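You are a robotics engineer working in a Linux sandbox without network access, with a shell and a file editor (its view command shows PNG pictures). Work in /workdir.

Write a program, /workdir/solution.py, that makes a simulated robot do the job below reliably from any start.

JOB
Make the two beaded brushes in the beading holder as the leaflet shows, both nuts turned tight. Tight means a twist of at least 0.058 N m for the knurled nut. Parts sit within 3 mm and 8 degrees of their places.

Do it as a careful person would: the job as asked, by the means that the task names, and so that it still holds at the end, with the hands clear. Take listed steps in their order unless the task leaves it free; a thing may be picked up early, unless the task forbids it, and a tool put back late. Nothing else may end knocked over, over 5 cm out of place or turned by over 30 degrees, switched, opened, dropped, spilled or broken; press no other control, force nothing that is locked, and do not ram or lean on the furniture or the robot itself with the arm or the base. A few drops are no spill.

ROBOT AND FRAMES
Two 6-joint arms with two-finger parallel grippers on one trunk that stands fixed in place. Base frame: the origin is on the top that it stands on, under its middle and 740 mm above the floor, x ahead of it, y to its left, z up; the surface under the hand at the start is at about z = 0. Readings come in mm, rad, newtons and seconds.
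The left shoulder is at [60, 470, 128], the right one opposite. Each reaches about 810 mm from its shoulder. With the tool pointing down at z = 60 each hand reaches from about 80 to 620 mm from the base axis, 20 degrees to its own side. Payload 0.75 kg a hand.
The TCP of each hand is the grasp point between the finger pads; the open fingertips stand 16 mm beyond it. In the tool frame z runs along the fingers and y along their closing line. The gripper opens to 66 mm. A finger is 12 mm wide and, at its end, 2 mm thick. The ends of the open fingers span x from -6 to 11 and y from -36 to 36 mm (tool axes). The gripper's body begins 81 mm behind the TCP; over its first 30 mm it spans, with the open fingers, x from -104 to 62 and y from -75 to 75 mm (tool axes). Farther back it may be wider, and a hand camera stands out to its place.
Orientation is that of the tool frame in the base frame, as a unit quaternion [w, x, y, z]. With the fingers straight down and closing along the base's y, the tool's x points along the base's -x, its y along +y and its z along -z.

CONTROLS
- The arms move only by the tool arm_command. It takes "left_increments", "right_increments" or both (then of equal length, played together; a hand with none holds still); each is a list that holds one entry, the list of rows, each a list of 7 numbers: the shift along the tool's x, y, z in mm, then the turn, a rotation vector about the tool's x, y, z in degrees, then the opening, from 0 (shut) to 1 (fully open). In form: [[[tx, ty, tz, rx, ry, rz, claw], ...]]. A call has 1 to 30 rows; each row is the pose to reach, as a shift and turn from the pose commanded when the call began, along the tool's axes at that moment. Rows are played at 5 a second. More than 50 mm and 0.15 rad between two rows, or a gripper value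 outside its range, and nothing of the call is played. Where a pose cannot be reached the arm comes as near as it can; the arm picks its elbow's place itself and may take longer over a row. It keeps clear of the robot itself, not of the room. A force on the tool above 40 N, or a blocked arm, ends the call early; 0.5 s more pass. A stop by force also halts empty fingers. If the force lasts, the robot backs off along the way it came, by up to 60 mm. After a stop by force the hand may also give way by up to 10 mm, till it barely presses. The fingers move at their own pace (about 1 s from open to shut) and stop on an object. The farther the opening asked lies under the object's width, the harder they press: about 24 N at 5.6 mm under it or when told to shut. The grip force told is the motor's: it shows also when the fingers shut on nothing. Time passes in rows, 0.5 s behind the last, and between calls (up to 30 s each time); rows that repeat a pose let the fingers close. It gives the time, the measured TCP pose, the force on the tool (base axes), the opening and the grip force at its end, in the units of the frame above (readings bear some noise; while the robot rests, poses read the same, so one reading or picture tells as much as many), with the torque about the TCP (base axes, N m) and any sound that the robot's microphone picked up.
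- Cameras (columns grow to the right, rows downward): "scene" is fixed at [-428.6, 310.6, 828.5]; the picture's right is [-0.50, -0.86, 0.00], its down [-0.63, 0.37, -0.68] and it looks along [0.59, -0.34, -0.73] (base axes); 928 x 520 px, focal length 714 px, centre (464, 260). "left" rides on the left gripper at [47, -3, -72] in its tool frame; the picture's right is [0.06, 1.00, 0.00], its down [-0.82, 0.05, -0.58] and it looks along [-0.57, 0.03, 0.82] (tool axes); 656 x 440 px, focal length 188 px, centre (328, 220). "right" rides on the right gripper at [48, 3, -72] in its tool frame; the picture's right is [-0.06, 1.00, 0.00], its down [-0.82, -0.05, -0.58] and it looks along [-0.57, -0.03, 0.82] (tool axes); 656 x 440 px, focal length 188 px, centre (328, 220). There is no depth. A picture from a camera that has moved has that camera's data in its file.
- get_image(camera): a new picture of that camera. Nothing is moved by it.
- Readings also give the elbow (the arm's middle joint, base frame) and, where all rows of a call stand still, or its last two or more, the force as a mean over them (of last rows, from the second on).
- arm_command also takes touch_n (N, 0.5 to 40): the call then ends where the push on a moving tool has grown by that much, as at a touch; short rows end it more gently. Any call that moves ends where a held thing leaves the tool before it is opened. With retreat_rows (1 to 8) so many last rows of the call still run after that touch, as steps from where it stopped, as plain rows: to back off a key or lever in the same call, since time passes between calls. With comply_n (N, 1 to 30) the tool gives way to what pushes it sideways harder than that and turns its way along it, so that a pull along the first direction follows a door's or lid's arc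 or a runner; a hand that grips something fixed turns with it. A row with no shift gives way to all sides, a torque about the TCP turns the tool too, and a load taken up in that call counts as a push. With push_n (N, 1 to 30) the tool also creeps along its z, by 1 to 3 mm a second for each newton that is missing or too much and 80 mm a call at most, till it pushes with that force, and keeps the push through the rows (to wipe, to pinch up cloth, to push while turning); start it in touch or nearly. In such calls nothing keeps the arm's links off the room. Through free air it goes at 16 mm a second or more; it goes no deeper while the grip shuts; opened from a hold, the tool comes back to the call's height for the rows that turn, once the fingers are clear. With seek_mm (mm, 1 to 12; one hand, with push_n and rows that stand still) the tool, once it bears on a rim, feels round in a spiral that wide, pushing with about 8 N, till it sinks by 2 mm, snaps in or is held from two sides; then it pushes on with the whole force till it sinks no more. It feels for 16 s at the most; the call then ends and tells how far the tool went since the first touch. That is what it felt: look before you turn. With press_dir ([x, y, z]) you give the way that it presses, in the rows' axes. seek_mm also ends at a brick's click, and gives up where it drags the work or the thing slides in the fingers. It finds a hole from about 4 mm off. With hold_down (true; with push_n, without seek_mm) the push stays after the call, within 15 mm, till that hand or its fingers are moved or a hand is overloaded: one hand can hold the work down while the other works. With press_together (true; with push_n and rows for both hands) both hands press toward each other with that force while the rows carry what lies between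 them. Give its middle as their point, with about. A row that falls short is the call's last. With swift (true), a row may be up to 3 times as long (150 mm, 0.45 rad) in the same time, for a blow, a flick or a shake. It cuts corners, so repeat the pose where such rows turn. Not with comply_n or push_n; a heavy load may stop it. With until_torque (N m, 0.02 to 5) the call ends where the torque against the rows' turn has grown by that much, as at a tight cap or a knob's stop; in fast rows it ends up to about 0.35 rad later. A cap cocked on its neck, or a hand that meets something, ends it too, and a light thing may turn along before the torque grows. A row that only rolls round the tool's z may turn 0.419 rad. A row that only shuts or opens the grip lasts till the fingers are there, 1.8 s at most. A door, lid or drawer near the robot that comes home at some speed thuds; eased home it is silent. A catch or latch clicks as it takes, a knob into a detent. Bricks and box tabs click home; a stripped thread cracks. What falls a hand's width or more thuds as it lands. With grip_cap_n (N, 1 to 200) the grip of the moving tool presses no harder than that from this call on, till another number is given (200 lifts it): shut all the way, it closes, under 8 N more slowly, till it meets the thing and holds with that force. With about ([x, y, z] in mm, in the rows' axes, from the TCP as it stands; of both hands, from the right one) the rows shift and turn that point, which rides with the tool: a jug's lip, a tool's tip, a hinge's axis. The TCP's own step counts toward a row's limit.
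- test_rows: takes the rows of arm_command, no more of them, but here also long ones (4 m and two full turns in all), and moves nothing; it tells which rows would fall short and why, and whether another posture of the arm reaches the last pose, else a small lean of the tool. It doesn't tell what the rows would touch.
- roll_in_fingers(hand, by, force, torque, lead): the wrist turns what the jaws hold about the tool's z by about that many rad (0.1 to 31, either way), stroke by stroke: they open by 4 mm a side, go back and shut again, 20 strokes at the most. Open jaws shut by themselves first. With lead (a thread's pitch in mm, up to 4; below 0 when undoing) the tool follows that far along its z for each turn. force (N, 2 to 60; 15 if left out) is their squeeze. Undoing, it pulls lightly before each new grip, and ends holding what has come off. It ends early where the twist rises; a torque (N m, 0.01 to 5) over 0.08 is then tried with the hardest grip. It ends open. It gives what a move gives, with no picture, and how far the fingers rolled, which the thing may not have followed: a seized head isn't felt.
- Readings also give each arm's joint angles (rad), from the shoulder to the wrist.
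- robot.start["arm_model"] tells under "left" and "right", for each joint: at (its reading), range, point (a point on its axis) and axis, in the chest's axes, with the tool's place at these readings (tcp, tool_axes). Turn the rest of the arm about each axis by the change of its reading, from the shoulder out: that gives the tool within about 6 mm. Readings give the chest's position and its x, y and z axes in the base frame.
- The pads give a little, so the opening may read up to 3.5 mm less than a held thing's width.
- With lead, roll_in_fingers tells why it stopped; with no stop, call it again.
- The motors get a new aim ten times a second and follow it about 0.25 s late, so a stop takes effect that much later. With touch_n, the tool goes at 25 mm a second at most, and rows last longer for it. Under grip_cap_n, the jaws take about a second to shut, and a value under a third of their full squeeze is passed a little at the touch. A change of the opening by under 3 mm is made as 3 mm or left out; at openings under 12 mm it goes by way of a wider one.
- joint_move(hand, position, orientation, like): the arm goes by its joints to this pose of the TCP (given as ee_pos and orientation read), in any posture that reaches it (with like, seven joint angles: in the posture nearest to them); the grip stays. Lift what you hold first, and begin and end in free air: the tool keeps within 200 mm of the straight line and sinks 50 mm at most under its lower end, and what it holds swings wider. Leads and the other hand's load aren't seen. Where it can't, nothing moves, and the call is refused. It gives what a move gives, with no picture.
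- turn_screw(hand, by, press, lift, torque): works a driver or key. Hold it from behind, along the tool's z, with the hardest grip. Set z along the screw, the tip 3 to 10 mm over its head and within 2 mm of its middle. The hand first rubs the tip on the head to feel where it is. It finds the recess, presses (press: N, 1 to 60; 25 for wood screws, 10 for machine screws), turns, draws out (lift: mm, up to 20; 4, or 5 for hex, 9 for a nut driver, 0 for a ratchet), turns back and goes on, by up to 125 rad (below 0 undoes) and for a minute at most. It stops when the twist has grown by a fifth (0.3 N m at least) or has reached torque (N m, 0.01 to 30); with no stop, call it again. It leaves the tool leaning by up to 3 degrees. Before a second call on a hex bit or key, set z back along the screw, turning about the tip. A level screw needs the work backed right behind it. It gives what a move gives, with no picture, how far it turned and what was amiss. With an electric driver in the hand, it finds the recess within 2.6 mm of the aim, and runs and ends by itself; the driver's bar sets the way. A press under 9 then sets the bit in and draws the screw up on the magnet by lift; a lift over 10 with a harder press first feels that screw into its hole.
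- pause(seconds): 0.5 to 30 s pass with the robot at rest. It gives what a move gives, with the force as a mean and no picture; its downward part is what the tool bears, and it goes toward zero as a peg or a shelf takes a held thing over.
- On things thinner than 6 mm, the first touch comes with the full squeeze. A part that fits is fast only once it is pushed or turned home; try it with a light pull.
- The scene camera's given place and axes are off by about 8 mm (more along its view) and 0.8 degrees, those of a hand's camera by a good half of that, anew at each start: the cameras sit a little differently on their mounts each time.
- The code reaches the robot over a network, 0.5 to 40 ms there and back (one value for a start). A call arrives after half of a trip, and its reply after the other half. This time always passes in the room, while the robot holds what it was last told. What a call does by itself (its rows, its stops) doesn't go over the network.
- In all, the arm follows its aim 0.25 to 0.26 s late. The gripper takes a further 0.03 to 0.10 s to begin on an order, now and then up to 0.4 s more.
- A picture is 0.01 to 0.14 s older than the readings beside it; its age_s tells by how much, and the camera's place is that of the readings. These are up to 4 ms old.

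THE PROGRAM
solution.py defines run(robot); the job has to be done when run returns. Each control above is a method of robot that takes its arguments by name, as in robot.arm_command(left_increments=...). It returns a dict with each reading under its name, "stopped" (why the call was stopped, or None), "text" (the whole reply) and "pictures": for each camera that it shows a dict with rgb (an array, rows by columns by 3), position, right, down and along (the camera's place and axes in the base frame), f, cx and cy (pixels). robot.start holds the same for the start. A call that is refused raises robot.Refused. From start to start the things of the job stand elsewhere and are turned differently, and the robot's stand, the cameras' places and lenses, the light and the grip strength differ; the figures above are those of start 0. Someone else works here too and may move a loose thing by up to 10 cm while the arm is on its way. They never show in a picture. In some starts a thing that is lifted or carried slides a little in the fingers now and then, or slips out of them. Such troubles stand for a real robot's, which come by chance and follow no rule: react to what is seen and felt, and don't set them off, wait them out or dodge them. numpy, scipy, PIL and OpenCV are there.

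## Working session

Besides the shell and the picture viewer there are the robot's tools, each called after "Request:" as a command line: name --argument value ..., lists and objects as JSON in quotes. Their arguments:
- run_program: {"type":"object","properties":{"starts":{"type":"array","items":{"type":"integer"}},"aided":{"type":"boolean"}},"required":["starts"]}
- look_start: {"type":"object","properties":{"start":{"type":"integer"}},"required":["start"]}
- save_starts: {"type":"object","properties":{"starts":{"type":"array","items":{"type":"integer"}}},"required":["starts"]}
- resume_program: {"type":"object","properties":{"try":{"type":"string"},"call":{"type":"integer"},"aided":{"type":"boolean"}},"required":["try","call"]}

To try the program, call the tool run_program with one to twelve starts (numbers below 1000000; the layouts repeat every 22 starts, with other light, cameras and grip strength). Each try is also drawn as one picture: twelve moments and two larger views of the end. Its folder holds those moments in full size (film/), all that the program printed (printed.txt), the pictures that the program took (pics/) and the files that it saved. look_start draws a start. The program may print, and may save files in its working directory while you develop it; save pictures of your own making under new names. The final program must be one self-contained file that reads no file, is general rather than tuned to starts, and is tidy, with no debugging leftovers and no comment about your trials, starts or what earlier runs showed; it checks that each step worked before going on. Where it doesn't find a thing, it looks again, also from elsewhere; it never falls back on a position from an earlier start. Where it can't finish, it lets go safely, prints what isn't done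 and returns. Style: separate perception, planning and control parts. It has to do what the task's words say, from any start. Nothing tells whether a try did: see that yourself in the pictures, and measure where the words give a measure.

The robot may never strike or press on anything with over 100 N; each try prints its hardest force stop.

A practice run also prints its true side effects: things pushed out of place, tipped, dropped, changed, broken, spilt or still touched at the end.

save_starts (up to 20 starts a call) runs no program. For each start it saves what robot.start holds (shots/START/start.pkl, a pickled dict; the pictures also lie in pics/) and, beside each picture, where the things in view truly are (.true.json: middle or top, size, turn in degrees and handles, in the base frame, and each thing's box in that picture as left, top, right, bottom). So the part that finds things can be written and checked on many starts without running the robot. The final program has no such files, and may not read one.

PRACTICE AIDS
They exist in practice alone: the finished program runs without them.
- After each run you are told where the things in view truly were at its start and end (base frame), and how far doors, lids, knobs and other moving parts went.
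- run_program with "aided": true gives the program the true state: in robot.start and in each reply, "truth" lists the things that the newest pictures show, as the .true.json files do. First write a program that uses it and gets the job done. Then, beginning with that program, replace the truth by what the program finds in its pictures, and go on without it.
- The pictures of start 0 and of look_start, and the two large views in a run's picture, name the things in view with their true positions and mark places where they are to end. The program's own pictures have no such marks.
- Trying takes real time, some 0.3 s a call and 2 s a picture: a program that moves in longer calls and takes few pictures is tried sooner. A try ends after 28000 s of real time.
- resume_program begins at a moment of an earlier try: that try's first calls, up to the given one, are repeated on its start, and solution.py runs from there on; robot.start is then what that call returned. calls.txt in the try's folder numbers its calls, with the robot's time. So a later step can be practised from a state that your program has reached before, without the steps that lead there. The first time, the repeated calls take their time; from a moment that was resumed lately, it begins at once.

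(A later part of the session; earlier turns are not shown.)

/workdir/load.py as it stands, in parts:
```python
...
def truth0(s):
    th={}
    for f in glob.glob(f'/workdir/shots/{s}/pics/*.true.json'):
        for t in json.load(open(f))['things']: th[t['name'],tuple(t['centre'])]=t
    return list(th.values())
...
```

```bash
cd /workdir && cat e4.py e5.py e7.py t12.py t10.py t11.py t9.py sheet.py
```

```text
def show(T): return f'{place(T).round(1)} yaw {heading(-axis_of(T,0))/DEG:.0f} slant {180-slant(axis_of(T,2))/DEG:.0f}'
def tr(name):
    return {k:_D.truth[name][k] for k in ('centre','yaw','tilt')}
def dev_main(robot):
    b=Bench(robot); b.find_furniture()
    L,R=b.arms['left'],b.arms['right']
    b.park(R); b.calibrate(L); b.park(L); b.calibrate(R)
    checkpoint(b,'cal')
    brushes(b)
def brushes(b):
    L,R=b.arms['left'],b.arms['right']; extra=[]
    poses={'left':b.station@shift(-.5,-197,26)@turn(Y,np.pi/2),'right':b.station@shift(-.5,-273,26)@turn(Y,np.pi/2)}
    base=b.furniture
    for side in ('right','left'):
        kind=KINDS[RECIPE[side][0]]; pose=poses[side]; goal=b.station@shift(0,SOCKET_Y[side],HOLDER_TOP)
        oth='left' if side=='right' else 'right'
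        extra=solids_of(kind,poses[oth]); b.furniture=lambda:base()+extra
        sp=b.space(R,20.); tk=replace(sp,solids=sp.solids+solids_of(kind,pose))
        P=plan_transfers(tk,replace(sp,solids=sp.solids+solids_of(kind,goal)),BRUSH,pose,goal@spins(BRUSH),HEAD_LENGTH+15)
        for t in P[:6]: log(round(t.cost,1),show(t.take),show(t.put))
        t=P[0]; R.opening=30.
        b.go(R,R.chain.solve(shift(z=HOVER)@t.take)); v=R.look(); m=find_brush([v],kind,pose); note('brush',match=m)
        log('fit',gap(pose,m.pose)*[1,1,1,57,57,57],m.outline)
        take=m.pose@inverse(pose)@t.take if 0 else shift(*(place(m.pose)-place(pose))*[1,1,0])@t.take
        R.opening=20.; R.glide(shift(z=8)@take); R.glide(take,.2); log('miss',R.miss(take),R.settle(take,1.,1.2),R.miss(take))
        held=inverse(R.tool)@shift(*(place(m.pose)-place(pose))*[1,1,0])@pose; held=held if axis_of(held,1)@axis_of(t.held,1)>0 else held@turn(Z,np.pi)
        R.look(); log('width',R.grip(0.),R.reply['right_gripper_force']); R.look()
        R.glide(shift(z=HOVER+10)@take,.3); v=R.look(); m=find_held(v.seen_from(R.tool),BRUSH,held); note('held',match=m)
        log('held',gap(held,m.pose)*[1,1,1,57,57,57],m.outline,R.width,tr(kind.name))
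        put=t.put@t.held@inverse(held)
        path=plan_path(replace(b.space(R),load=load_balls(BRUSH,held)),R.joints,R.chain.solve(shift(z=HEAD_LENGTH+25)@put)); R.travel(path,.8)
        R.glide(shift(z=HEAD_LENGTH+6)@put,.2); log('miss',R.miss(shift(z=HEAD_LENGTH+6)@put),R.settle(shift(z=HEAD_LENGTH+6)@put),R.miss(shift(z=HEAD_LENGTH+6)@put))
        v=R.look(); m=find_held(v.seen_from(R.tool),BRUSH,held); note('held',match=m); log('held',gap(held,m.pose)*[1,1,1,57,57,57],m.outline,R.width,tr(kind.name))
        for z in (40,20,8,-1):
            R.glide(shift(z=z)@put,.2,learn=False); R.look(); log(z,'miss',R.miss(shift(z=z)@put),R.reply['right_wrist_force'],tr(kind.name))
        R.grip(24.); R.look(); log(tr(kind.name)); R.glide(shift(z=85)@put); R.look(); log(tr(kind.name))
        poses[side]=goal
    del b.furniture
    checkpoint(b,'brushes')
import glob, json
def show(T): return f'{place(T).round(1)} yaw {heading(-axis_of(T,0))/DEG:.0f} slant {180-slant(axis_of(T,2))/DEG:.0f}'
def tr(name):
    return {k:_D.truth[name][k] for k in ('centre','yaw','tilt')} if name in _D.truth else None
def seed(s):
    th={}
    for f in glob.glob(f'/workdir/shots/{s}/pics/*.true.json'):
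        for t in json.load(open(f))['things']:
            if t['name'] in KINDS and 'brush' not in t['name']: th[tuple(t['centre'])]=Thing(KINDS[t['name']],on_table(*t['centre'][:2],t['yaw']*DEG,t['centre'][2]),300)
    return list(th.values())
def dev_main(robot):
    b=restore('/workdir/runs/012_start4/ck_brushes.pkl')
    b.things=seed(4); b.tops={'left':4.2,'right':4.2}; b.placed=[]
    for level in (1,2,3,4):
        for side in ('right','left'):
            bead(b,side,KINDS[RECIPE[side][level]],OFFS.pop(0))
    checkpoint(b,'beads')
    nut(b,'right')
OFFS=[(0,0)]*8
def sock(b,side): return b.station@shift(0,SOCKET_Y[side],HOLDER_TOP)
def space(b,arm,opening,skip=None):
    sp=b.space(arm,opening); extra=[]
    for t in b.things:
        if t is not skip: extra+=solids_of(t.kind,t.pose)
    for s in SOCKET_Y:
        extra+=solids_of(KINDS[RECIPE[s][0]],sock(b,s))[2:]+[Solid('stack',sock(b,s)@shift(z=b.tops[s]/2),(12,12,b.tops[s]/2),True)]
    return replace(sp,solids=sp.solids+extra)
def go(b,arm,pose,load=None,speed=1.,skip=None):
    sp=space(b,arm,arm.opening,skip)
    if load is not None: sp=replace(sp,load=load)
    path=plan_path(sp,arm.joints,arm.chain.solve(pose))
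    if path is None: raise Trouble('no path')
    arm.travel(path,speed)
def choose(b,thing,goal,descent,ways=None):
    shape=thing.kind.shape; best=[]
    for arm in b.arms.values():
        o=b.other(arm); f=lambda op:(lambda sp:replace(sp,solids=[s for s in sp.solids if s.name!='arm']))(space(b,arm,op,thing))
        P=plan_transfers(f(shape.width+FINGER_ROOM),f(shape.width+8),shape,thing.pose,goal@spins(shape),descent,ways)
        if P: best.append((P[0].cost,arm.name,P[0]))
    log([(round(c,1),n,show(t.take),show(t.put)) for c,n,t in best])
    c,n,t=min(best,key=lambda x:x[0]); return b.arms[n],t
def park(b,arm):
    side=np.sign(arm.chain.shoulder[Y]); p=tool_down(arm.chain.shoulder*(1,1,0)+(220,-20*side,230),0.)
    if length(place(p)-place(arm.tool))>20: go(b,arm,p)
def pick(b,thing,goal,descent,ways=None):
    kind=thing.kind; shape=kind.shape
    A,t=choose(b,thing,goal,descent,ways); park(b,b.other(A))
    A.opening=shape.width+FINGER_ROOM+8
    go(b,A,shift(z=HOVER)@t.take); v=A.look()
    fl=place(thing.pose)[Z]-shape.height/2
    m=fit_shape([v],shape,thing.pose,(5,5,1,.005,.005,.3),round(fl),(6,3,2)); log('fit',gap(thing.pose,m.pose)*[1,1,1,57,57,57],m.outline,m.bore)
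    take=shift(*(place(m.pose)-place(thing.pose)))@t.take
    A.opening=shape.width+FINGER_ROOM; A.glide(shift(z=10)@take); A.glide(take,.2); log('miss',A.miss(take),A.settle(take,1.,1.),A.miss(take))
    held=t.held.copy(); held[:3,3]=carry(inverse(A.tool),[place(m.pose)])[0]; held[Y,3]=0
    A.look(); log('width',A.grip(0.),A.reply[A.name+'_gripper_force'],'held',place(held))
    b.things.remove(thing)
    A.glide(shift(z=HOVER)@take,.4); v=A.look(); m=find_held(v.seen_from(A.tool),shape,held); note('held',match=m,guess=held,shape=shape.name)
    log('held',gap(held,m.pose)*[1,1,1,57,57,57],m.outline,m.bore,A.width)
    return A,t,held
def bead(b,side,kind,off):
    log('=====',side,kind.name,off); shape=kind.shape
    thing=next(t for t in b.things if t.kind.name==kind.name); kind=thing.kind=KINDS[kind.name]
    goal=sock(b,side)@shift(z=b.tops[side]+shape.height/2); descent=ROD_TIP-b.tops[side]+12
    A,t,held=pick(b,thing,goal,descent)
    put=shift(*off)@t.put@t.held@inverse(held); tip=ROD_TIP-b.tops[side]
    go(b,A,shift(z=tip+20)@put,load_balls(shape,held),.9); A.look()
    p=shift(z=tip+4)@put; A.glide(p,.2); log('miss',A.miss(p),A.settle(p),A.miss(p))
    v=A.look(); m=find_held(v.seen_from(A.tool),shape,held); note('held',match=m,guess=held,shape=shape.name); log('held',gap(held,m.pose)*[1,1,1,57,57,57],m.outline,m.bore,A.width,tr(kind.name))
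    p=shift(z=max(tip-9,0))@put; A.glide(p,.1,learn=False); A.look(); log('probe',A.miss(p),A.reply[A.name+'_wrist_force'],tr(kind.name),tr(RECIPE[side][0]))
    if A.miss(p)[Z]<-4.5:
        log('BLOCKED'); put=shift(*-np.array(off))@put; p=shift(z=tip+4)@put; A.glide(p,.2,learn=False); A.settle(p); p=shift(z=max(tip-9,0))@put; A.glide(p,.1,learn=False); A.look(); log('probe',A.miss(p),A.reply[A.name+'_wrist_force'],tr(kind.name))
    put=shift(*-np.array(off)*0)@put
    A.glide(shift(z=.5)@put,.25,learn=False); A.look(); log('down',A.miss(put),A.reply[A.name+'_wrist_force'],tr(kind.name),tr(RECIPE[side][0]))
    A.grip(shape.width+8); A.glide(shift(z=tip+25)@put,.5); A.look(); log('left',tr(kind.name),tr(RECIPE[side][0]))
    b.tops[side]+=shape.height

def nut(b,side):
    kind=KINDS['knurled nut']; shape=NUT; thing=[t for t in b.things if t.kind is kind][-1]
    goal=sock(b,side)@shift(z=ROD_TIP+shape.height/2)
    A,t,held=pick(b,thing,goal,30,[(shift(0,0,11)@turn(Y,np.pi),0)])
    put=t.put@t.held@inverse(held)
    go(b,A,shift(z=20)@put,load_balls(shape,held),.9); A.look()
    p=shift(z=4)@put; A.glide(p,.2); log('miss',A.miss(p),A.settle(p),A.miss(p)); A.look(); log(tr(kind.name))
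    b.A=A; b.put=put; checkpoint(b,'nut')
    for z in (0,-2,-4,-6):
        p=shift(z=z)@put; A.glide(p,.1,learn=False); A.look(); log(z,'probe',A.miss(p),A.reply[A.name+'_wrist_force'],tr(kind.name))
    for k in range(4):
        o=A.call('roll_in_fingers',hand=A.name,by=20.,lead=.7,force=15,torque=.07); A.look(); log('roll',A.miss(put),A.read,A.width,A.reply[A.name+'_moment'],tr(kind.name),tr(RECIPE[side][0]),[tr(n) for n in RECIPE[side][1:5]])
def dev_main(robot):
    b=restore('/workdir/runs/016_start4/ck_nut.pkl'); _D.n=304; A=b.A
    for a in b.arms.values(): a.take_reading(robot.start); a.lose_aim(); a.opening=a.width
    A.opening=30.; A.restore_aim()
    q=A.chain.solve(shift(z=-6)@b.put); q[5]=-2.4
    A.follow(np.linspace(A.joints,q,40)[1:]); p=A.chain.tool(q); log(A.settle(p,.4,.8),A.miss(p)); A.look(); log(A.grip(0.))
    def rep():
        A.look(); n=[t for t in _D.calls[-1][2]['truth'] if 'nut' in t['name'] and t['centre'][2]>100]
        log(A.read[5].round(3),'lag',round((A.aim-A.read)[5]*1000),np.array(A.reply['right_moment']),np.array(A.reply['right_wrist_force']),[(t['centre'],t['yaw']) for t in n],tr('brown contour brush')['yaw'],(tr('teal cube bead') or {}).get('yaw'),A.width)
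    rep()
    for k in range(44):
        step=.3 if k<4 else .07
        a=A.aim+[0,0,0,0,0,step]; A.send(np.array([a,a,a])); rep()
from t10 import *
def bench_of(r):
    b,_=unp(rundir(r)+'/ck_cal.pkl'); return b
for r in sys.argv[1:]:
    calls,notes=loadlog(r); b=bench_of(r); s=int(r.split('start')[1]); th=[t for t in {(t['name'],tuple(t['centre'])):t for c in calls[:46] for t in c[2].get('truth') or []}.values() if t['name'] in KINDS]
    V=[getview(r,n) for n in [n for n in notes if n['kind']=='view' and n['n']<=46][3:]]
    feet=[solid.moved(shift(60,y)) for y in (470,-470) for solid in ARM_FOOT]
    b0=mk(s); sol=[x.moved(b.station) for x in (*WOODWORK,*FITTINGS) if x.name!='pin']+[x.moved(b0.leaflet if s!=14 else b.station@shift(315,-24)) for x in LEAFLET]+list(POST)+feet
    t0=time.time(); st=Stock(); st.update(V,b.station,sol); print(r,len(V),'time',round(time.time()-t0,1))
    used=set()
    for t in st.things:
        c=carry(t.pose,[UP*8.5*(t.kind.shape is BRUSH)])[0]; k=min(th,key=lambda k:length(c-k['centre'])); d=length(c-k['centre'])
        if d<10: used.add(id(k))
        print('  ',t.kind.name.ljust(20),c.round(),'tilt',round(slant(axis_of(t.pose,Z))/DEG),'q',round(t.quality,2),'d',round(t.distance),('' if k['name']==t.kind.name else 'WRONG '+k['name'])+f" err {d:.1f} tilt {k['tilt']}" if d<10 else 'FALSE')
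    print('   missed',[(k['name'],k['centre']) for k in th if id(k) not in used])
from load import *
import time
class R: pass
def mk(s):
    r=R(); r.start=pickle.load(open(f'/workdir/shots/{s}/start.pkl','rb')); b=Bench(r); T=truth0(s)
    br={t['name']:t for t in T}; a,c=np.array(br['pink blush brush']['centre']),np.array(br['brown contour brush']['centre'])
    yaw=heading(a-c)-np.pi/2; b.station=on_table(*a[:2],yaw)@shift(-7,197)
    l=br.get('leaflet',{'centre':(450,0),'yaw':-90}); b.leaflet=on_table(*l['centre'][:2],l['yaw']*DEG+np.pi/2)
    b.things=[Thing(KINDS[t['name']],on_table(*t['centre'][:2],t['yaw']*DEG,t['centre'][2]),t["tilt"],t["tilt"]) for t in T if t['name'] in KINDS and 'brush' not in t['name']]
    return b
def show(T): return f'{place(T).round(0)} y{heading(-axis_of(T,0))/DEG:.0f} s{180-slant(axis_of(T,2))/DEG:.0f}'
if __name__=='__main__':
  for s in map(int,sys.argv[1:]) if sys.argv[1:] else range(22):
    b=mk(s); print(s,place(b.station).round(),place(b.leaflet).round(),round(heading(axis_of(b.leaflet,0))/DEG),len(b.things))
    for t in b.things:
        if t.kind.tint in('red','green'): continue
        res=[]
        for arm in b.arms.values():
            sp=Space(arm.chain,b.furniture()+[x for o in b.things if o is not t for x in solids_of(o.kind,o.pose)],t.kind.shape.width+FINGER_ROOM)
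            best=(np.inf,'')
            for held,cost in holds(t.kind.shape):
                takes=equivalents(t.kind.shape,t.pose)@inverse(held); c=crowding(sp,takes,(0,14,HOVER))+cost
                if c.min()<best[0]: best=(round(c.min(),1),arm.name+' '+show(takes[np.argmin(c)]))
            res.append(best)
        if min(res)[0]>14 or t.distance: print('   ',t.kind.name,place(t.pose),t.distance,[f'{a} {c}' for a,c in res],'foot',round(min(length(place(t.pose)[:2]-a.chain.shoulder[:2]) for a in b.arms.values())),'post',round(length(place(t.pose)[:2])))
from t10 import *
for s,name in ((8,'teal'),(11,'blue'),(18,'white'),(10,'silver'),(21,'purple'),(0,'pink r'),(4,'purple'),(9,'knurled')):
    b=mk(s); t=min((t for t in b.things if t.kind.name.startswith(name)),key=lambda t:-abs(t.pose[1,3])); sh=t.kind.shape
    print(s,t.kind.name,place(t.pose),round(heading(axis_of(t.pose,0))/DEG),[(o.kind.name[:8],place(o.pose)[:2]) for o in b.things if o is not t and length(place(o.pose)-place(t.pose))<70])
    G=grid(np.arange(0,360,7.5)*DEG,np.arange(-50,51,5)*DEG,np.array([0,-10,10,-20,20])*DEG)
    T=shift(*place(t.pose))@turn(Z,G[:,0])@turn(Y,np.pi-G[:,1])@turn(X,G[:,2])@shift(-4,0,-12)
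    for arm in b.arms.values():
        sp=Space(arm.chain,b.furniture()+[x for o in b.things if o is not t for x in solids_of(o.kind,o.pose)],sh.width+10)
        q=arm.chain.solve(T); ok=arm.chain.ease(q)>0
        if not ok.any(): continue
        g=sp.gaps(q[ok]); names=[x.name for x in sp.solids]; g0=g[:,-1]; g=g[:,:-1]; m=np.where(g0>0,g.min(1),-99)
        for roll in (0,1):
            mm=np.where((G[ok,2]==0)|bool(roll),m,-99)
            for i in np.argsort(-mm)[:2]: print('    ',arm.name,(G[ok][i]/DEG).round(),round(m[i],1),[(names[k],round(float(g[i,k]))) for k in np.argsort(g[i])[:3]])
from load import *
r=sys.argv[1]; calls,notes=loadlog(r); want=list(map(int,sys.argv[2:]))
V=[n for n in notes if n['kind']=='view']
print([n['n'] for n in V])
ims=[]
for n in V:
    if n['n'] in want or (want[0]<0 and n['n'] in [x['n'] for x in V[want[0]:]]):
        v=getview(r,n); ims.append(v.rgb[:,:,::-1].copy()); cv2.putText(ims[-1],str(n['n']),(10,30),0,1,(255,255,255),2)
sheet(ims,'v/a.png',3 if len(ims)>4 else 2)
import sys, cv2, numpy as np
def sheet(files, out, cols=2, scale=1.0, labels=None):
    ims=[cv2.imread(f) if isinstance(f,str) else f for f in files]
    ims=[cv2.resize(i,None,fx=scale,fy=scale,interpolation=cv2.INTER_AREA if scale<1 else cv2.INTER_CUBIC) for i in ims]
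    h=max(i.shape[0] for i in ims); w=max(i.shape[1] for i in ims)
    rows=(len(ims)+cols-1)//cols
    S=np.zeros((rows*h,cols*w,3),np.uint8)
    for k,i in enumerate(ims):
        r,c=divmod(k,cols); S[r*h:r*h+i.shape[0],c*w:c*w+i.shape[1]]=i
        if labels: cv2.putText(S,str(labels[k]),(c*w+5,r*h+18),0,0.55,(0,0,255),2)
    cv2.imwrite(out,S)
```

View /workdir/start0/pics/000_scene.png

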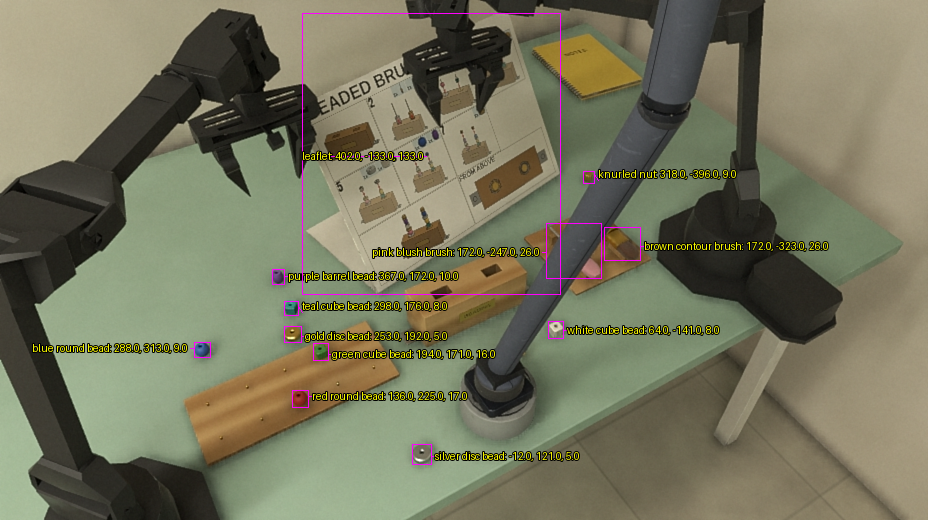

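```bash
cd /workdir && cat > t13.py <<'E'
from t10 import *
for s in range(22):
    T=truth0(s)
    ab={'pink round bead':'Pk','blue round bead':'Bl','red round bead':'red','gold disc bead':'Go','silver disc bead':'Si','white cube bead':'Wh','teal cube bead':'Te','green cube bead':'grn','purple barrel bead':'Pu','yellow barrel bead':'Ye','knurled nut':'Nu','leaflet':'LF'}
    print(s,' '.join(f"{ab[t['name']]}({t['centre'][0]:.0f},{t['centre'][1]:.0f})" for t in sorted(T,key=lambda t:t['name']) if t['name'] in ab and ab[t['name']] not in('red','grn')))
E
python t13.py; cat runs/016_start4/log.txt | head -40 | cut -c1-220
```

```text
0 Bl(288,313) Go(253,192) Nu(318,-396) Nu(233,-132) LF(402,-133) Pk(213,-39) Pu(367,172) Si(-12,121) Te(298,176) Wh(64,-141)
1 Bl(174,310) Go(265,196) Nu(233,-315) LF(459,71) Pk(175,233) Pu(70,77) Si(256,333) Te(219,532) Wh(269,-4) Ye(391,358)
2 Bl(94,47) Go(258,140) Nu(24,-269) Nu(32,-160) LF(468,42) Pk(207,358) Pu(335,468) Si(74,148) Te(271,318) Wh(241,90) Ye(-30,279)
3 Bl(345,345) Go(272,61) Nu(270,-82) Nu(27,-124) LF(451,-92) Pk(243,-12) Pu(79,334) Si(36,331) Te(250,121) Wh(4,280) Ye(52,-72)
4 Bl(283,228) Go(91,50) Nu(38,-128) Nu(297,-231) LF(447,58) Pk(283,10) Pu(183,460) Si(89,-165) Te(77,339) Wh(52,95) Ye(357,323)
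5 Bl(287,125) Go(162,100) Nu(267,-64) Nu(50,-111) LF(422,-174) Pk(-8,266) Pu(225,386) Si(37,326) Te(6,195) Wh(240,147) Ye(232,-137)
6 Bl(20,327) Go(256,318) Nu(339,-374) Nu(243,-75) Pk(156,269) Pu(152,328) Si(55,127) Te(280,147) Wh(29,266) Ye(243,24)
7 Bl(246,97) Go(252,205) Nu(65,-222) Nu(72,-146) LF(450,-111) Pk(242,39) Pu(302,357) Si(103,94) Te(331,154) Wh(327,204) Ye(260,-38)
8 Bl(297,390) Go(55,310) Nu(370,-459) Nu(237,-412) LF(452,-147) Pk(41,100) Pu(301,32) Si(253,-39) Te(91,25) Wh(258,166) Ye(90,-127)
9 Bl(354,299) Go(321,228) Nu(2,-201) Nu(183,-439) LF(436,-133) Pk(255,-55) Pu(353,109) Si(243,-101) Te(232,16) Wh(305,169)
10 Bl(209,425) Go(280,286) Nu(282,-184) LF(439,-135) Pk(325,356) Pu(-28,135) Si(79,-5) Te(281,170) Wh(293,-66) Ye(202,-182)
11 Bl(99,2) Go(80,92) Nu(37,-70) Nu(-38,-348) LF(462,-50) Pk(57,276) Pu(312,-70) Si(397,311) Te(335,62) Wh(378,207) Ye(289,41)
12 Bl(333,348) Go(285,380) Nu(-18,-192) Nu(262,-127) LF(439,64) Pk(243,-60) Pu(210,131) Si(248,30) Te(264,262) Wh(24,212) Ye(143,127)
13 Bl(281,414) Go(225,160) Nu(24,-334) LF(416,-58) Pk(35,176) Pu(240,306) Si(153,383) Te(398,448) Wh(233,-18) Ye(67,297)
14 Bl(43,-234) Go(42,-73) Nu(129,357) Nu(11,156) Pk(327,-393) Pu(338,-252) Si(285,18) Te(264,-166) Wh(3,-193)
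15 Bl(227,50) Go(34,169) Nu(-28,-343) Nu(245,-167) LF(450,-108) Pk(144,309) Pu(259,-41) Si(317,412) Te(323,284) Wh(391,173) Ye(68,311)
16 Bl(317,129) Go(47,173) Nu(320,-74) Nu(256,-95) Pk(163,122) Pu(21,76) Si(243,-163) Te(22,228) Wh(151,281) Ye(71,-73)
17 Bl(179,342) Go(356,384) Nu(150,-354) Nu(55,-181) LF(470,-73) Pk(25,335) Pu(178,168) Si(378,198) Te(57,272) Wh(229,21) Ye(336,199)
18 Bl(159,378) Go(332,335) Nu(22,-78) Nu(243,-7) LF(458,-56) Pk(231,42) Pu(6,318) Si(40,104) Te(291,486) Wh(97,-21) Ye(-1,242)
19 Bl(313,258) Go(279,338) Nu(-7,-283) Nu(42,-254) LF(416,-61) Pk(260,111) Pu(259,215) Si(327,194) Te(47,276) Wh(272,56) Ye(126,263)
20 Bl(253,274) Go(286,413) Nu(304,-252) Nu(306,-120) LF(489,-45) Pk(268,-43) Pu(142,104) Si(315,27) Te(232,386) Wh(87,-24) Ye(274,328)
21 Bl(195,36) Go(244,-94) Nu(196,-397) Nu(202,-124) LF(433,-25) Pk(179,-53) Pu(69,47) Si(-81,331) Te(143,72) Wh(196,138) Ye(176,-170)
[273 0s] [(np.float64(0.0), 'right', '[ 297. -231.   20.] yaw -176 slant 0', '[167.  -92.7 163.1] yaw -150 slant 0')]
[280 351s] fit [ 2.4  -2.5  -0.48 -0.03 -0.01 -0.26] 0.7260877481881027 1.0
[282 354s] miss [-0.8  -0.16 -0.14] True [-0.8  -0.16 -0.14]
[284 355s] width 16.2 33.0 held [-0.83  0.   11.16]
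[286 356s] held [-0.59 -0.05  1.77  0.13  5.82  0.04] 0.6426744052726604 0.6254765391349792 16.2
[289 361s] miss [-0.02 -0.44  0.82] True [-0.02 -0.44  0.82]
[290 361s] {'centre': [164.0, -92.0, 156.0], 'yaw': 45.0, 'tilt': 0}
[290 361s] CHECKPOINT nut call 290
[292 362s] 0 probe [ 0.07 -0.14  1.01] [1.7, 6.0, 2.6] {'centre': [164.0, -92.0, 151.0], 'yaw': 45.0, 'tilt': 0}
[294 363s] -2 probe [-0.58  0.18  1.89] [-0.6, -2.0, 1.8] {'centre': [165.0, -92.0, 149.0], 'yaw': 45.0, 'tilt': 0}
[296 364s] -4 probe [-0.26  0.1  -0.59] [-2.0, -5.5, -3.0] {'centre': [165.0, -92.0, 149.0], 'yaw': 45.0, 'tilt': 0}
[298 365s] -6 probe [-0.57 -0.34 -2.01] [0.9, 1.3, 12.1] {'centre': [165.0, -92.0, 148.0], 'yaw': 45.0, 'tilt': 0}
[299 437s] TEXT roll_in_fingers fingers rolled: 10.629
[299 437s] TEXT roll_in_fingers strokes: 5
[300 437s] roll [ 1.92 -2.73  5.26] [1.28 0.14 1.62 0.02 1.4  2.68] 65.9 [-0.18, 0.01, 0.04] {'centre': [165.0, -91.0, 147.0], 'yaw': 166.0, 'tilt': 0} {'centre': [165.0, -91.0, 76.0], 'yaw': -101.0, 'tilt': 0} [{'centre
[301 513s] TEXT roll_in_fingers fingers rolled: 9.425
[301 513s] TEXT roll_in_fingers strokes: 4
[302 513s] roll [ 3.37 -2.24  8.6 ] [1.28 0.14 1.64 0.03 1.37 2.74] 65.9 [-0.19, 0.09, 0.0] {'centre': [165.0, -92.0, 146.0], 'yaw': -19.0, 'tilt': 0} {'centre': [165.0, -92.0, 76.0], 'yaw': -101.0, 'tilt': 0} [{'centre'
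[303 575s] TEXT roll_in_fingers fingers rolled: 15.533
[303 575s] TEXT roll_in_fingers strokes: 6
[304 575s] roll [ 5.24 -2.15 10.76] [1.28 0.13 1.65 0.03 1.36 2.52] 26.0 [0.1, -0.1, 0.0] {'centre': [165.0, -92.0, 145.0], 'yaw': 173.0, 'tilt': 0} {'centre': [165.0, -92.0, 76.0], 'yaw': -101.0, 'tilt': 0} [{'centre': 
[305 605s] STOPPED roll_in_fingers the twist at the wrist rose to the torque asked for
[305 605s] TEXT roll_in_fingers fingers rolled: 2.182
[305 605s] TEXT roll_in_fingers strokes: 4
[305 605s] TEXT roll_in_fingers stopped: the twist at the wrist rose to the torque asked for
[306 605s] roll [ 6.88 -0.67 11.35] [1.28 0.13 1.65 0.03 1.36 2.08] 26.0 [-0.02, 0.04, -0.01] {'centre': [165.0, -92.0, 144.0], 'yaw': 21.0, 'tilt': 0} {'centre': [165.0, -92.0, 76.0], 'yaw': -101.0, 'tilt': 0} [{'centre
```

```bash
cd /workdir && grep -v TEXT runs/017_start4/log.txt | cut -c1-170 | head -50
```

```text
[312 588s] False [0.26 0.65 0.22]
[314 589s] 16.8
[315 589s] -2.449 lag 3 [ 0.05 -0.03  0.04] [0.9 2.4 1.6] [([165.0, -92.0, 145.0], 173.0)] -101.0 163.0 16.8
[317 591s] -2.152 lag 6 [ 0.18 -0.11  0.04] [ 1.3  1.5 -0.7] [([165.0, -92.0, 145.0], 157.0)] -102.0 162.0 16.8
[319 592s] -1.852 lag 6 [-0.02 -0.07  0.05] [1.9 2.9 2.6] [([165.0, -92.0, 145.0], 139.0)] -102.0 162.0 16.8
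[321 594s] -1.548 lag 2 [-0.03  0.1   0.01] [1.8 6.3 2.6] [([165.0, -92.0, 145.0], 123.0)] -102.0 162.0 16.8
[323 596s] -1.258 lag 12 [-0.01 -0.04  0.04] [1.6 3.4 1.8] [([165.0, -92.0, 144.0], 107.0)] -102.0 162.0 16.8
[325 597s] -1.182 lag 6 [-0.13  0.06  0.05] [1.8 5.5 5.3] [([165.0, -92.0, 144.0], 102.0)] -102.0 162.0 16.8
[327 598s] -1.115 lag 9 [ 0.01 -0.09  0.02] [2.1 4.1 1.8] [([165.0, -93.0, 144.0], 98.0)] -102.0 162.0 16.8
[329 599s] -1.037 lag 1 [0.01 0.07 0.03] [1.4 3.4 1.6] [([165.0, -93.0, 144.0], 94.0)] -102.0 162.0 16.8
[331 600s] -0.976 lag 10 [ 0.05 -0.08  0.04] [1.4 3.7 3.3] [([165.0, -93.0, 144.0], 91.0)] -102.0 162.0 16.8
[333 601s] -0.906 lag 10 [ 0.14 -0.1   0.03] [ 1.1  1.1 -0.3] [([165.0, -93.0, 144.0], 86.0)] -102.0 162.0 16.8
[335 602s] -0.838 lag 12 [ 0.19 -0.12  0.02] [ 1.   2.4 -0.4] [([165.0, -93.0, 144.0], 83.0)] -102.0 162.0 16.8
[337 604s] -0.768 lag 12 [ 0.13 -0.17  0.04] [ 1.3  2.  -0.1] [([164.0, -93.0, 144.0], 79.0)] -102.0 162.0 16.8
[339 605s] -0.693 lag 7 [ 0.17 -0.15  0.05] [ 0.  -0.6 -0.2] [([164.0, -93.0, 145.0], 74.0)] -102.0 162.0 16.8
[341 606s] -0.625 lag 9 [ 0.21 -0.18  0.04] [ 0.6 -1.3 -0.2] [([164.0, -93.0, 145.0], 71.0)] -102.0 162.0 16.8
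[343 607s] -0.555 lag 9 [ 0.05 -0.07  0.06] [-0.6 -0.2 -1.2] [([164.0, -93.0, 145.0], 67.0)] -102.0 162.0 16.8
[345 608s] -0.485 lag 9 [ 0.08 -0.11  0.06] [ 1.5  0.4 -0.4] [([164.0, -93.0, 145.0], 63.0)] -102.0 162.0 16.8
[347 609s] -0.419 lag 13 [-0.01 -0.07  0.05] [2.4 3.4 1.6] [([164.0, -93.0, 145.0], 59.0)] -102.0 162.0 16.8
[349 610s] -0.347 lag 11 [ 0.   -0.03  0.05] [2.4 3.2 1.8] [([164.0, -93.0, 144.0], 55.0)] -102.0 161.0 16.8
[351 612s] -0.272 lag 6 [0.13 0.07 0.06] [1.7 0.7 0.6] [([164.0, -93.0, 144.0], 51.0)] -102.0 161.0 16.8
[353 613s] -0.209 lag 13 [ 0.18 -0.07  0.11] [ 0.7 -0.1 -0.2] [([164.0, -93.0, 145.0], 47.0)] -102.0 161.0 16.8
[355 614s] -0.138 lag 12 [ 0.   -0.03  0.05] [1.8 3.4 1.3] [([164.0, -93.0, 144.0], 43.0)] -103.0 161.0 16.8
[357 615s] -0.061 lag 5 [-0.08  0.15  0.05] [2.3 4.2 2.8] [([165.0, -94.0, 144.0], 39.0)] -103.0 161.0 16.8
[359 616s] 0.003 lag 11 [-0.01 -0.05  0.1 ] [1.4 0.7 0.5] [([165.0, -94.0, 144.0], 35.0)] -103.0 161.0 16.8
[361 617s] 0.073 lag 11 [ 0.03 -0.09  0.09] [1.3 0.3 0.4] [([165.0, -93.0, 144.0], 33.0)] -103.0 161.0 16.6
[363 618s] 0.141 lag 13 [ 0.01 -0.07  0.11] [0.5 0.9 0.9] [([165.0, -93.0, 144.0], 33.0)] -103.0 161.0 16.6
[365 620s] 0.215 lag 9 [ 0.05 -0.09  0.06] [ 0.1 -0.2 -0.1] [([165.0, -93.0, 144.0], 33.0)] -103.0 161.0 16.4
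[367 621s] 0.283 lag 11 [ 0.05 -0.11  0.12] [-0.1 -0.6  1. ] [([165.0, -93.0, 144.0], 32.0)] -103.0 161.0 16.2
[369 622s] 0.346 lag 18 [ 0.18 -0.15  0.1 ] [ 0.4 -1.4 -0.1] [([165.0, -93.0, 144.0], 30.0)] -103.0 161.0 16.2
[371 623s] 0.422 lag 12 [0.09 0.02 0.09] [ 0.6  1.3 -0.4] [([165.0, -93.0, 144.0], 27.0)] -103.0 160.0 16.2
[373 624s] 0.482 lag 22 [ 0.19 -0.1   0.13] [-0.3 -1.5  0.6] [([165.0, -93.0, 144.0], 23.0)] -103.0 160.0 16.2
[375 625s] 0.559 lag 15 [0.11 0.06 0.12] [-0.3 -0.9  0.7] [([165.0, -93.0, 145.0], 19.0)] -104.0 160.0 16.2
[377 626s] 0.623 lag 21 [ 0.19 -0.12  0.18] [ 0.5 -1.   1.2] [([165.0, -93.0, 145.0], 16.0)] -104.0 160.0 16.2
[379 628s] 0.693 lag 21 [0.06 0.01 0.18] [0.7 0.6 0.4] [([165.0, -93.0, 145.0], 13.0)] -104.0 160.0 16.2
[381 629s] 0.764 lag 20 [ 0.05 -0.06  0.2 ] [ 0.7 -0.7  0.9] [([165.0, -93.0, 145.0], 9.0)] -104.0 160.0 16.2
[383 630s] 0.833 lag 21 [-0.03  0.08  0.19] [ 0.3  0.9 -0.4] [([165.0, -93.0, 145.0], 6.0)] -104.0 160.0 16.2
[385 631s] 0.904 lag 20 [ 0.01 -0.09  0.22] [ 0.5 -0.4 -0.1] [([165.0, -93.0, 145.0], 4.0)] -104.0 160.0 16.2
[387 632s] 0.979 lag 15 [0.   0.08 0.23] [ 0.5  0.5 -0.3] [([165.0, -93.0, 145.0], 0.0)] -104.0 160.0 16.2
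[389 633s] 1.038 lag 26 [ 0.   -0.07  0.28] [-0.4  0.4 -0.5] [([165.0, -93.0, 145.0], -3.0)] -104.0 159.0 16.2
[391 634s] 1.114 lag 20 [-0.07  0.09  0.24] [ 0.8  2.1 -1. ] [([165.0, -93.0, 145.0], -5.0)] -104.0 159.0 16.4
[393 636s] 1.183 lag 21 [ 0.07 -0.11  0.21] [-1.1  0.4  0.4] [([165.0, -93.0, 144.0], -5.0)] -104.0 160.0 16.4
[395 637s] 1.258 lag 16 [-0.05  0.02  0.2 ] [-0.2  0.3  0.2] [([165.0, -93.0, 144.0], -5.0)] -104.0 160.0 16.6
[397 638s] 1.337 lag 7 [0.09 0.07 0.02] [-0.6 -0.5  0.7] [([167.0, -94.0, 145.0], -1.0)] -99.0 165.0 16.0
[399 639s] 1.403 lag 11 [-0.03  0.03  0.07] [-1.4 -0.6 -0.4] [([167.0, -94.0, 145.0], -2.0)] -101.0 163.0 15.8
[401 640s] 1.471 lag 13 [-0.07 -0.02  0.09] [-0.7  3.3  1.9] [([167.0, -94.0, 145.0], -3.0)] -101.0 162.0 15.5
[403 641s] 1.541 lag 13 [-0.03  0.03  0.08] [-2.1 -1.5 -0.1] [([167.0, -94.0, 145.0], -3.0)] -101.0 162.0 15.3
```

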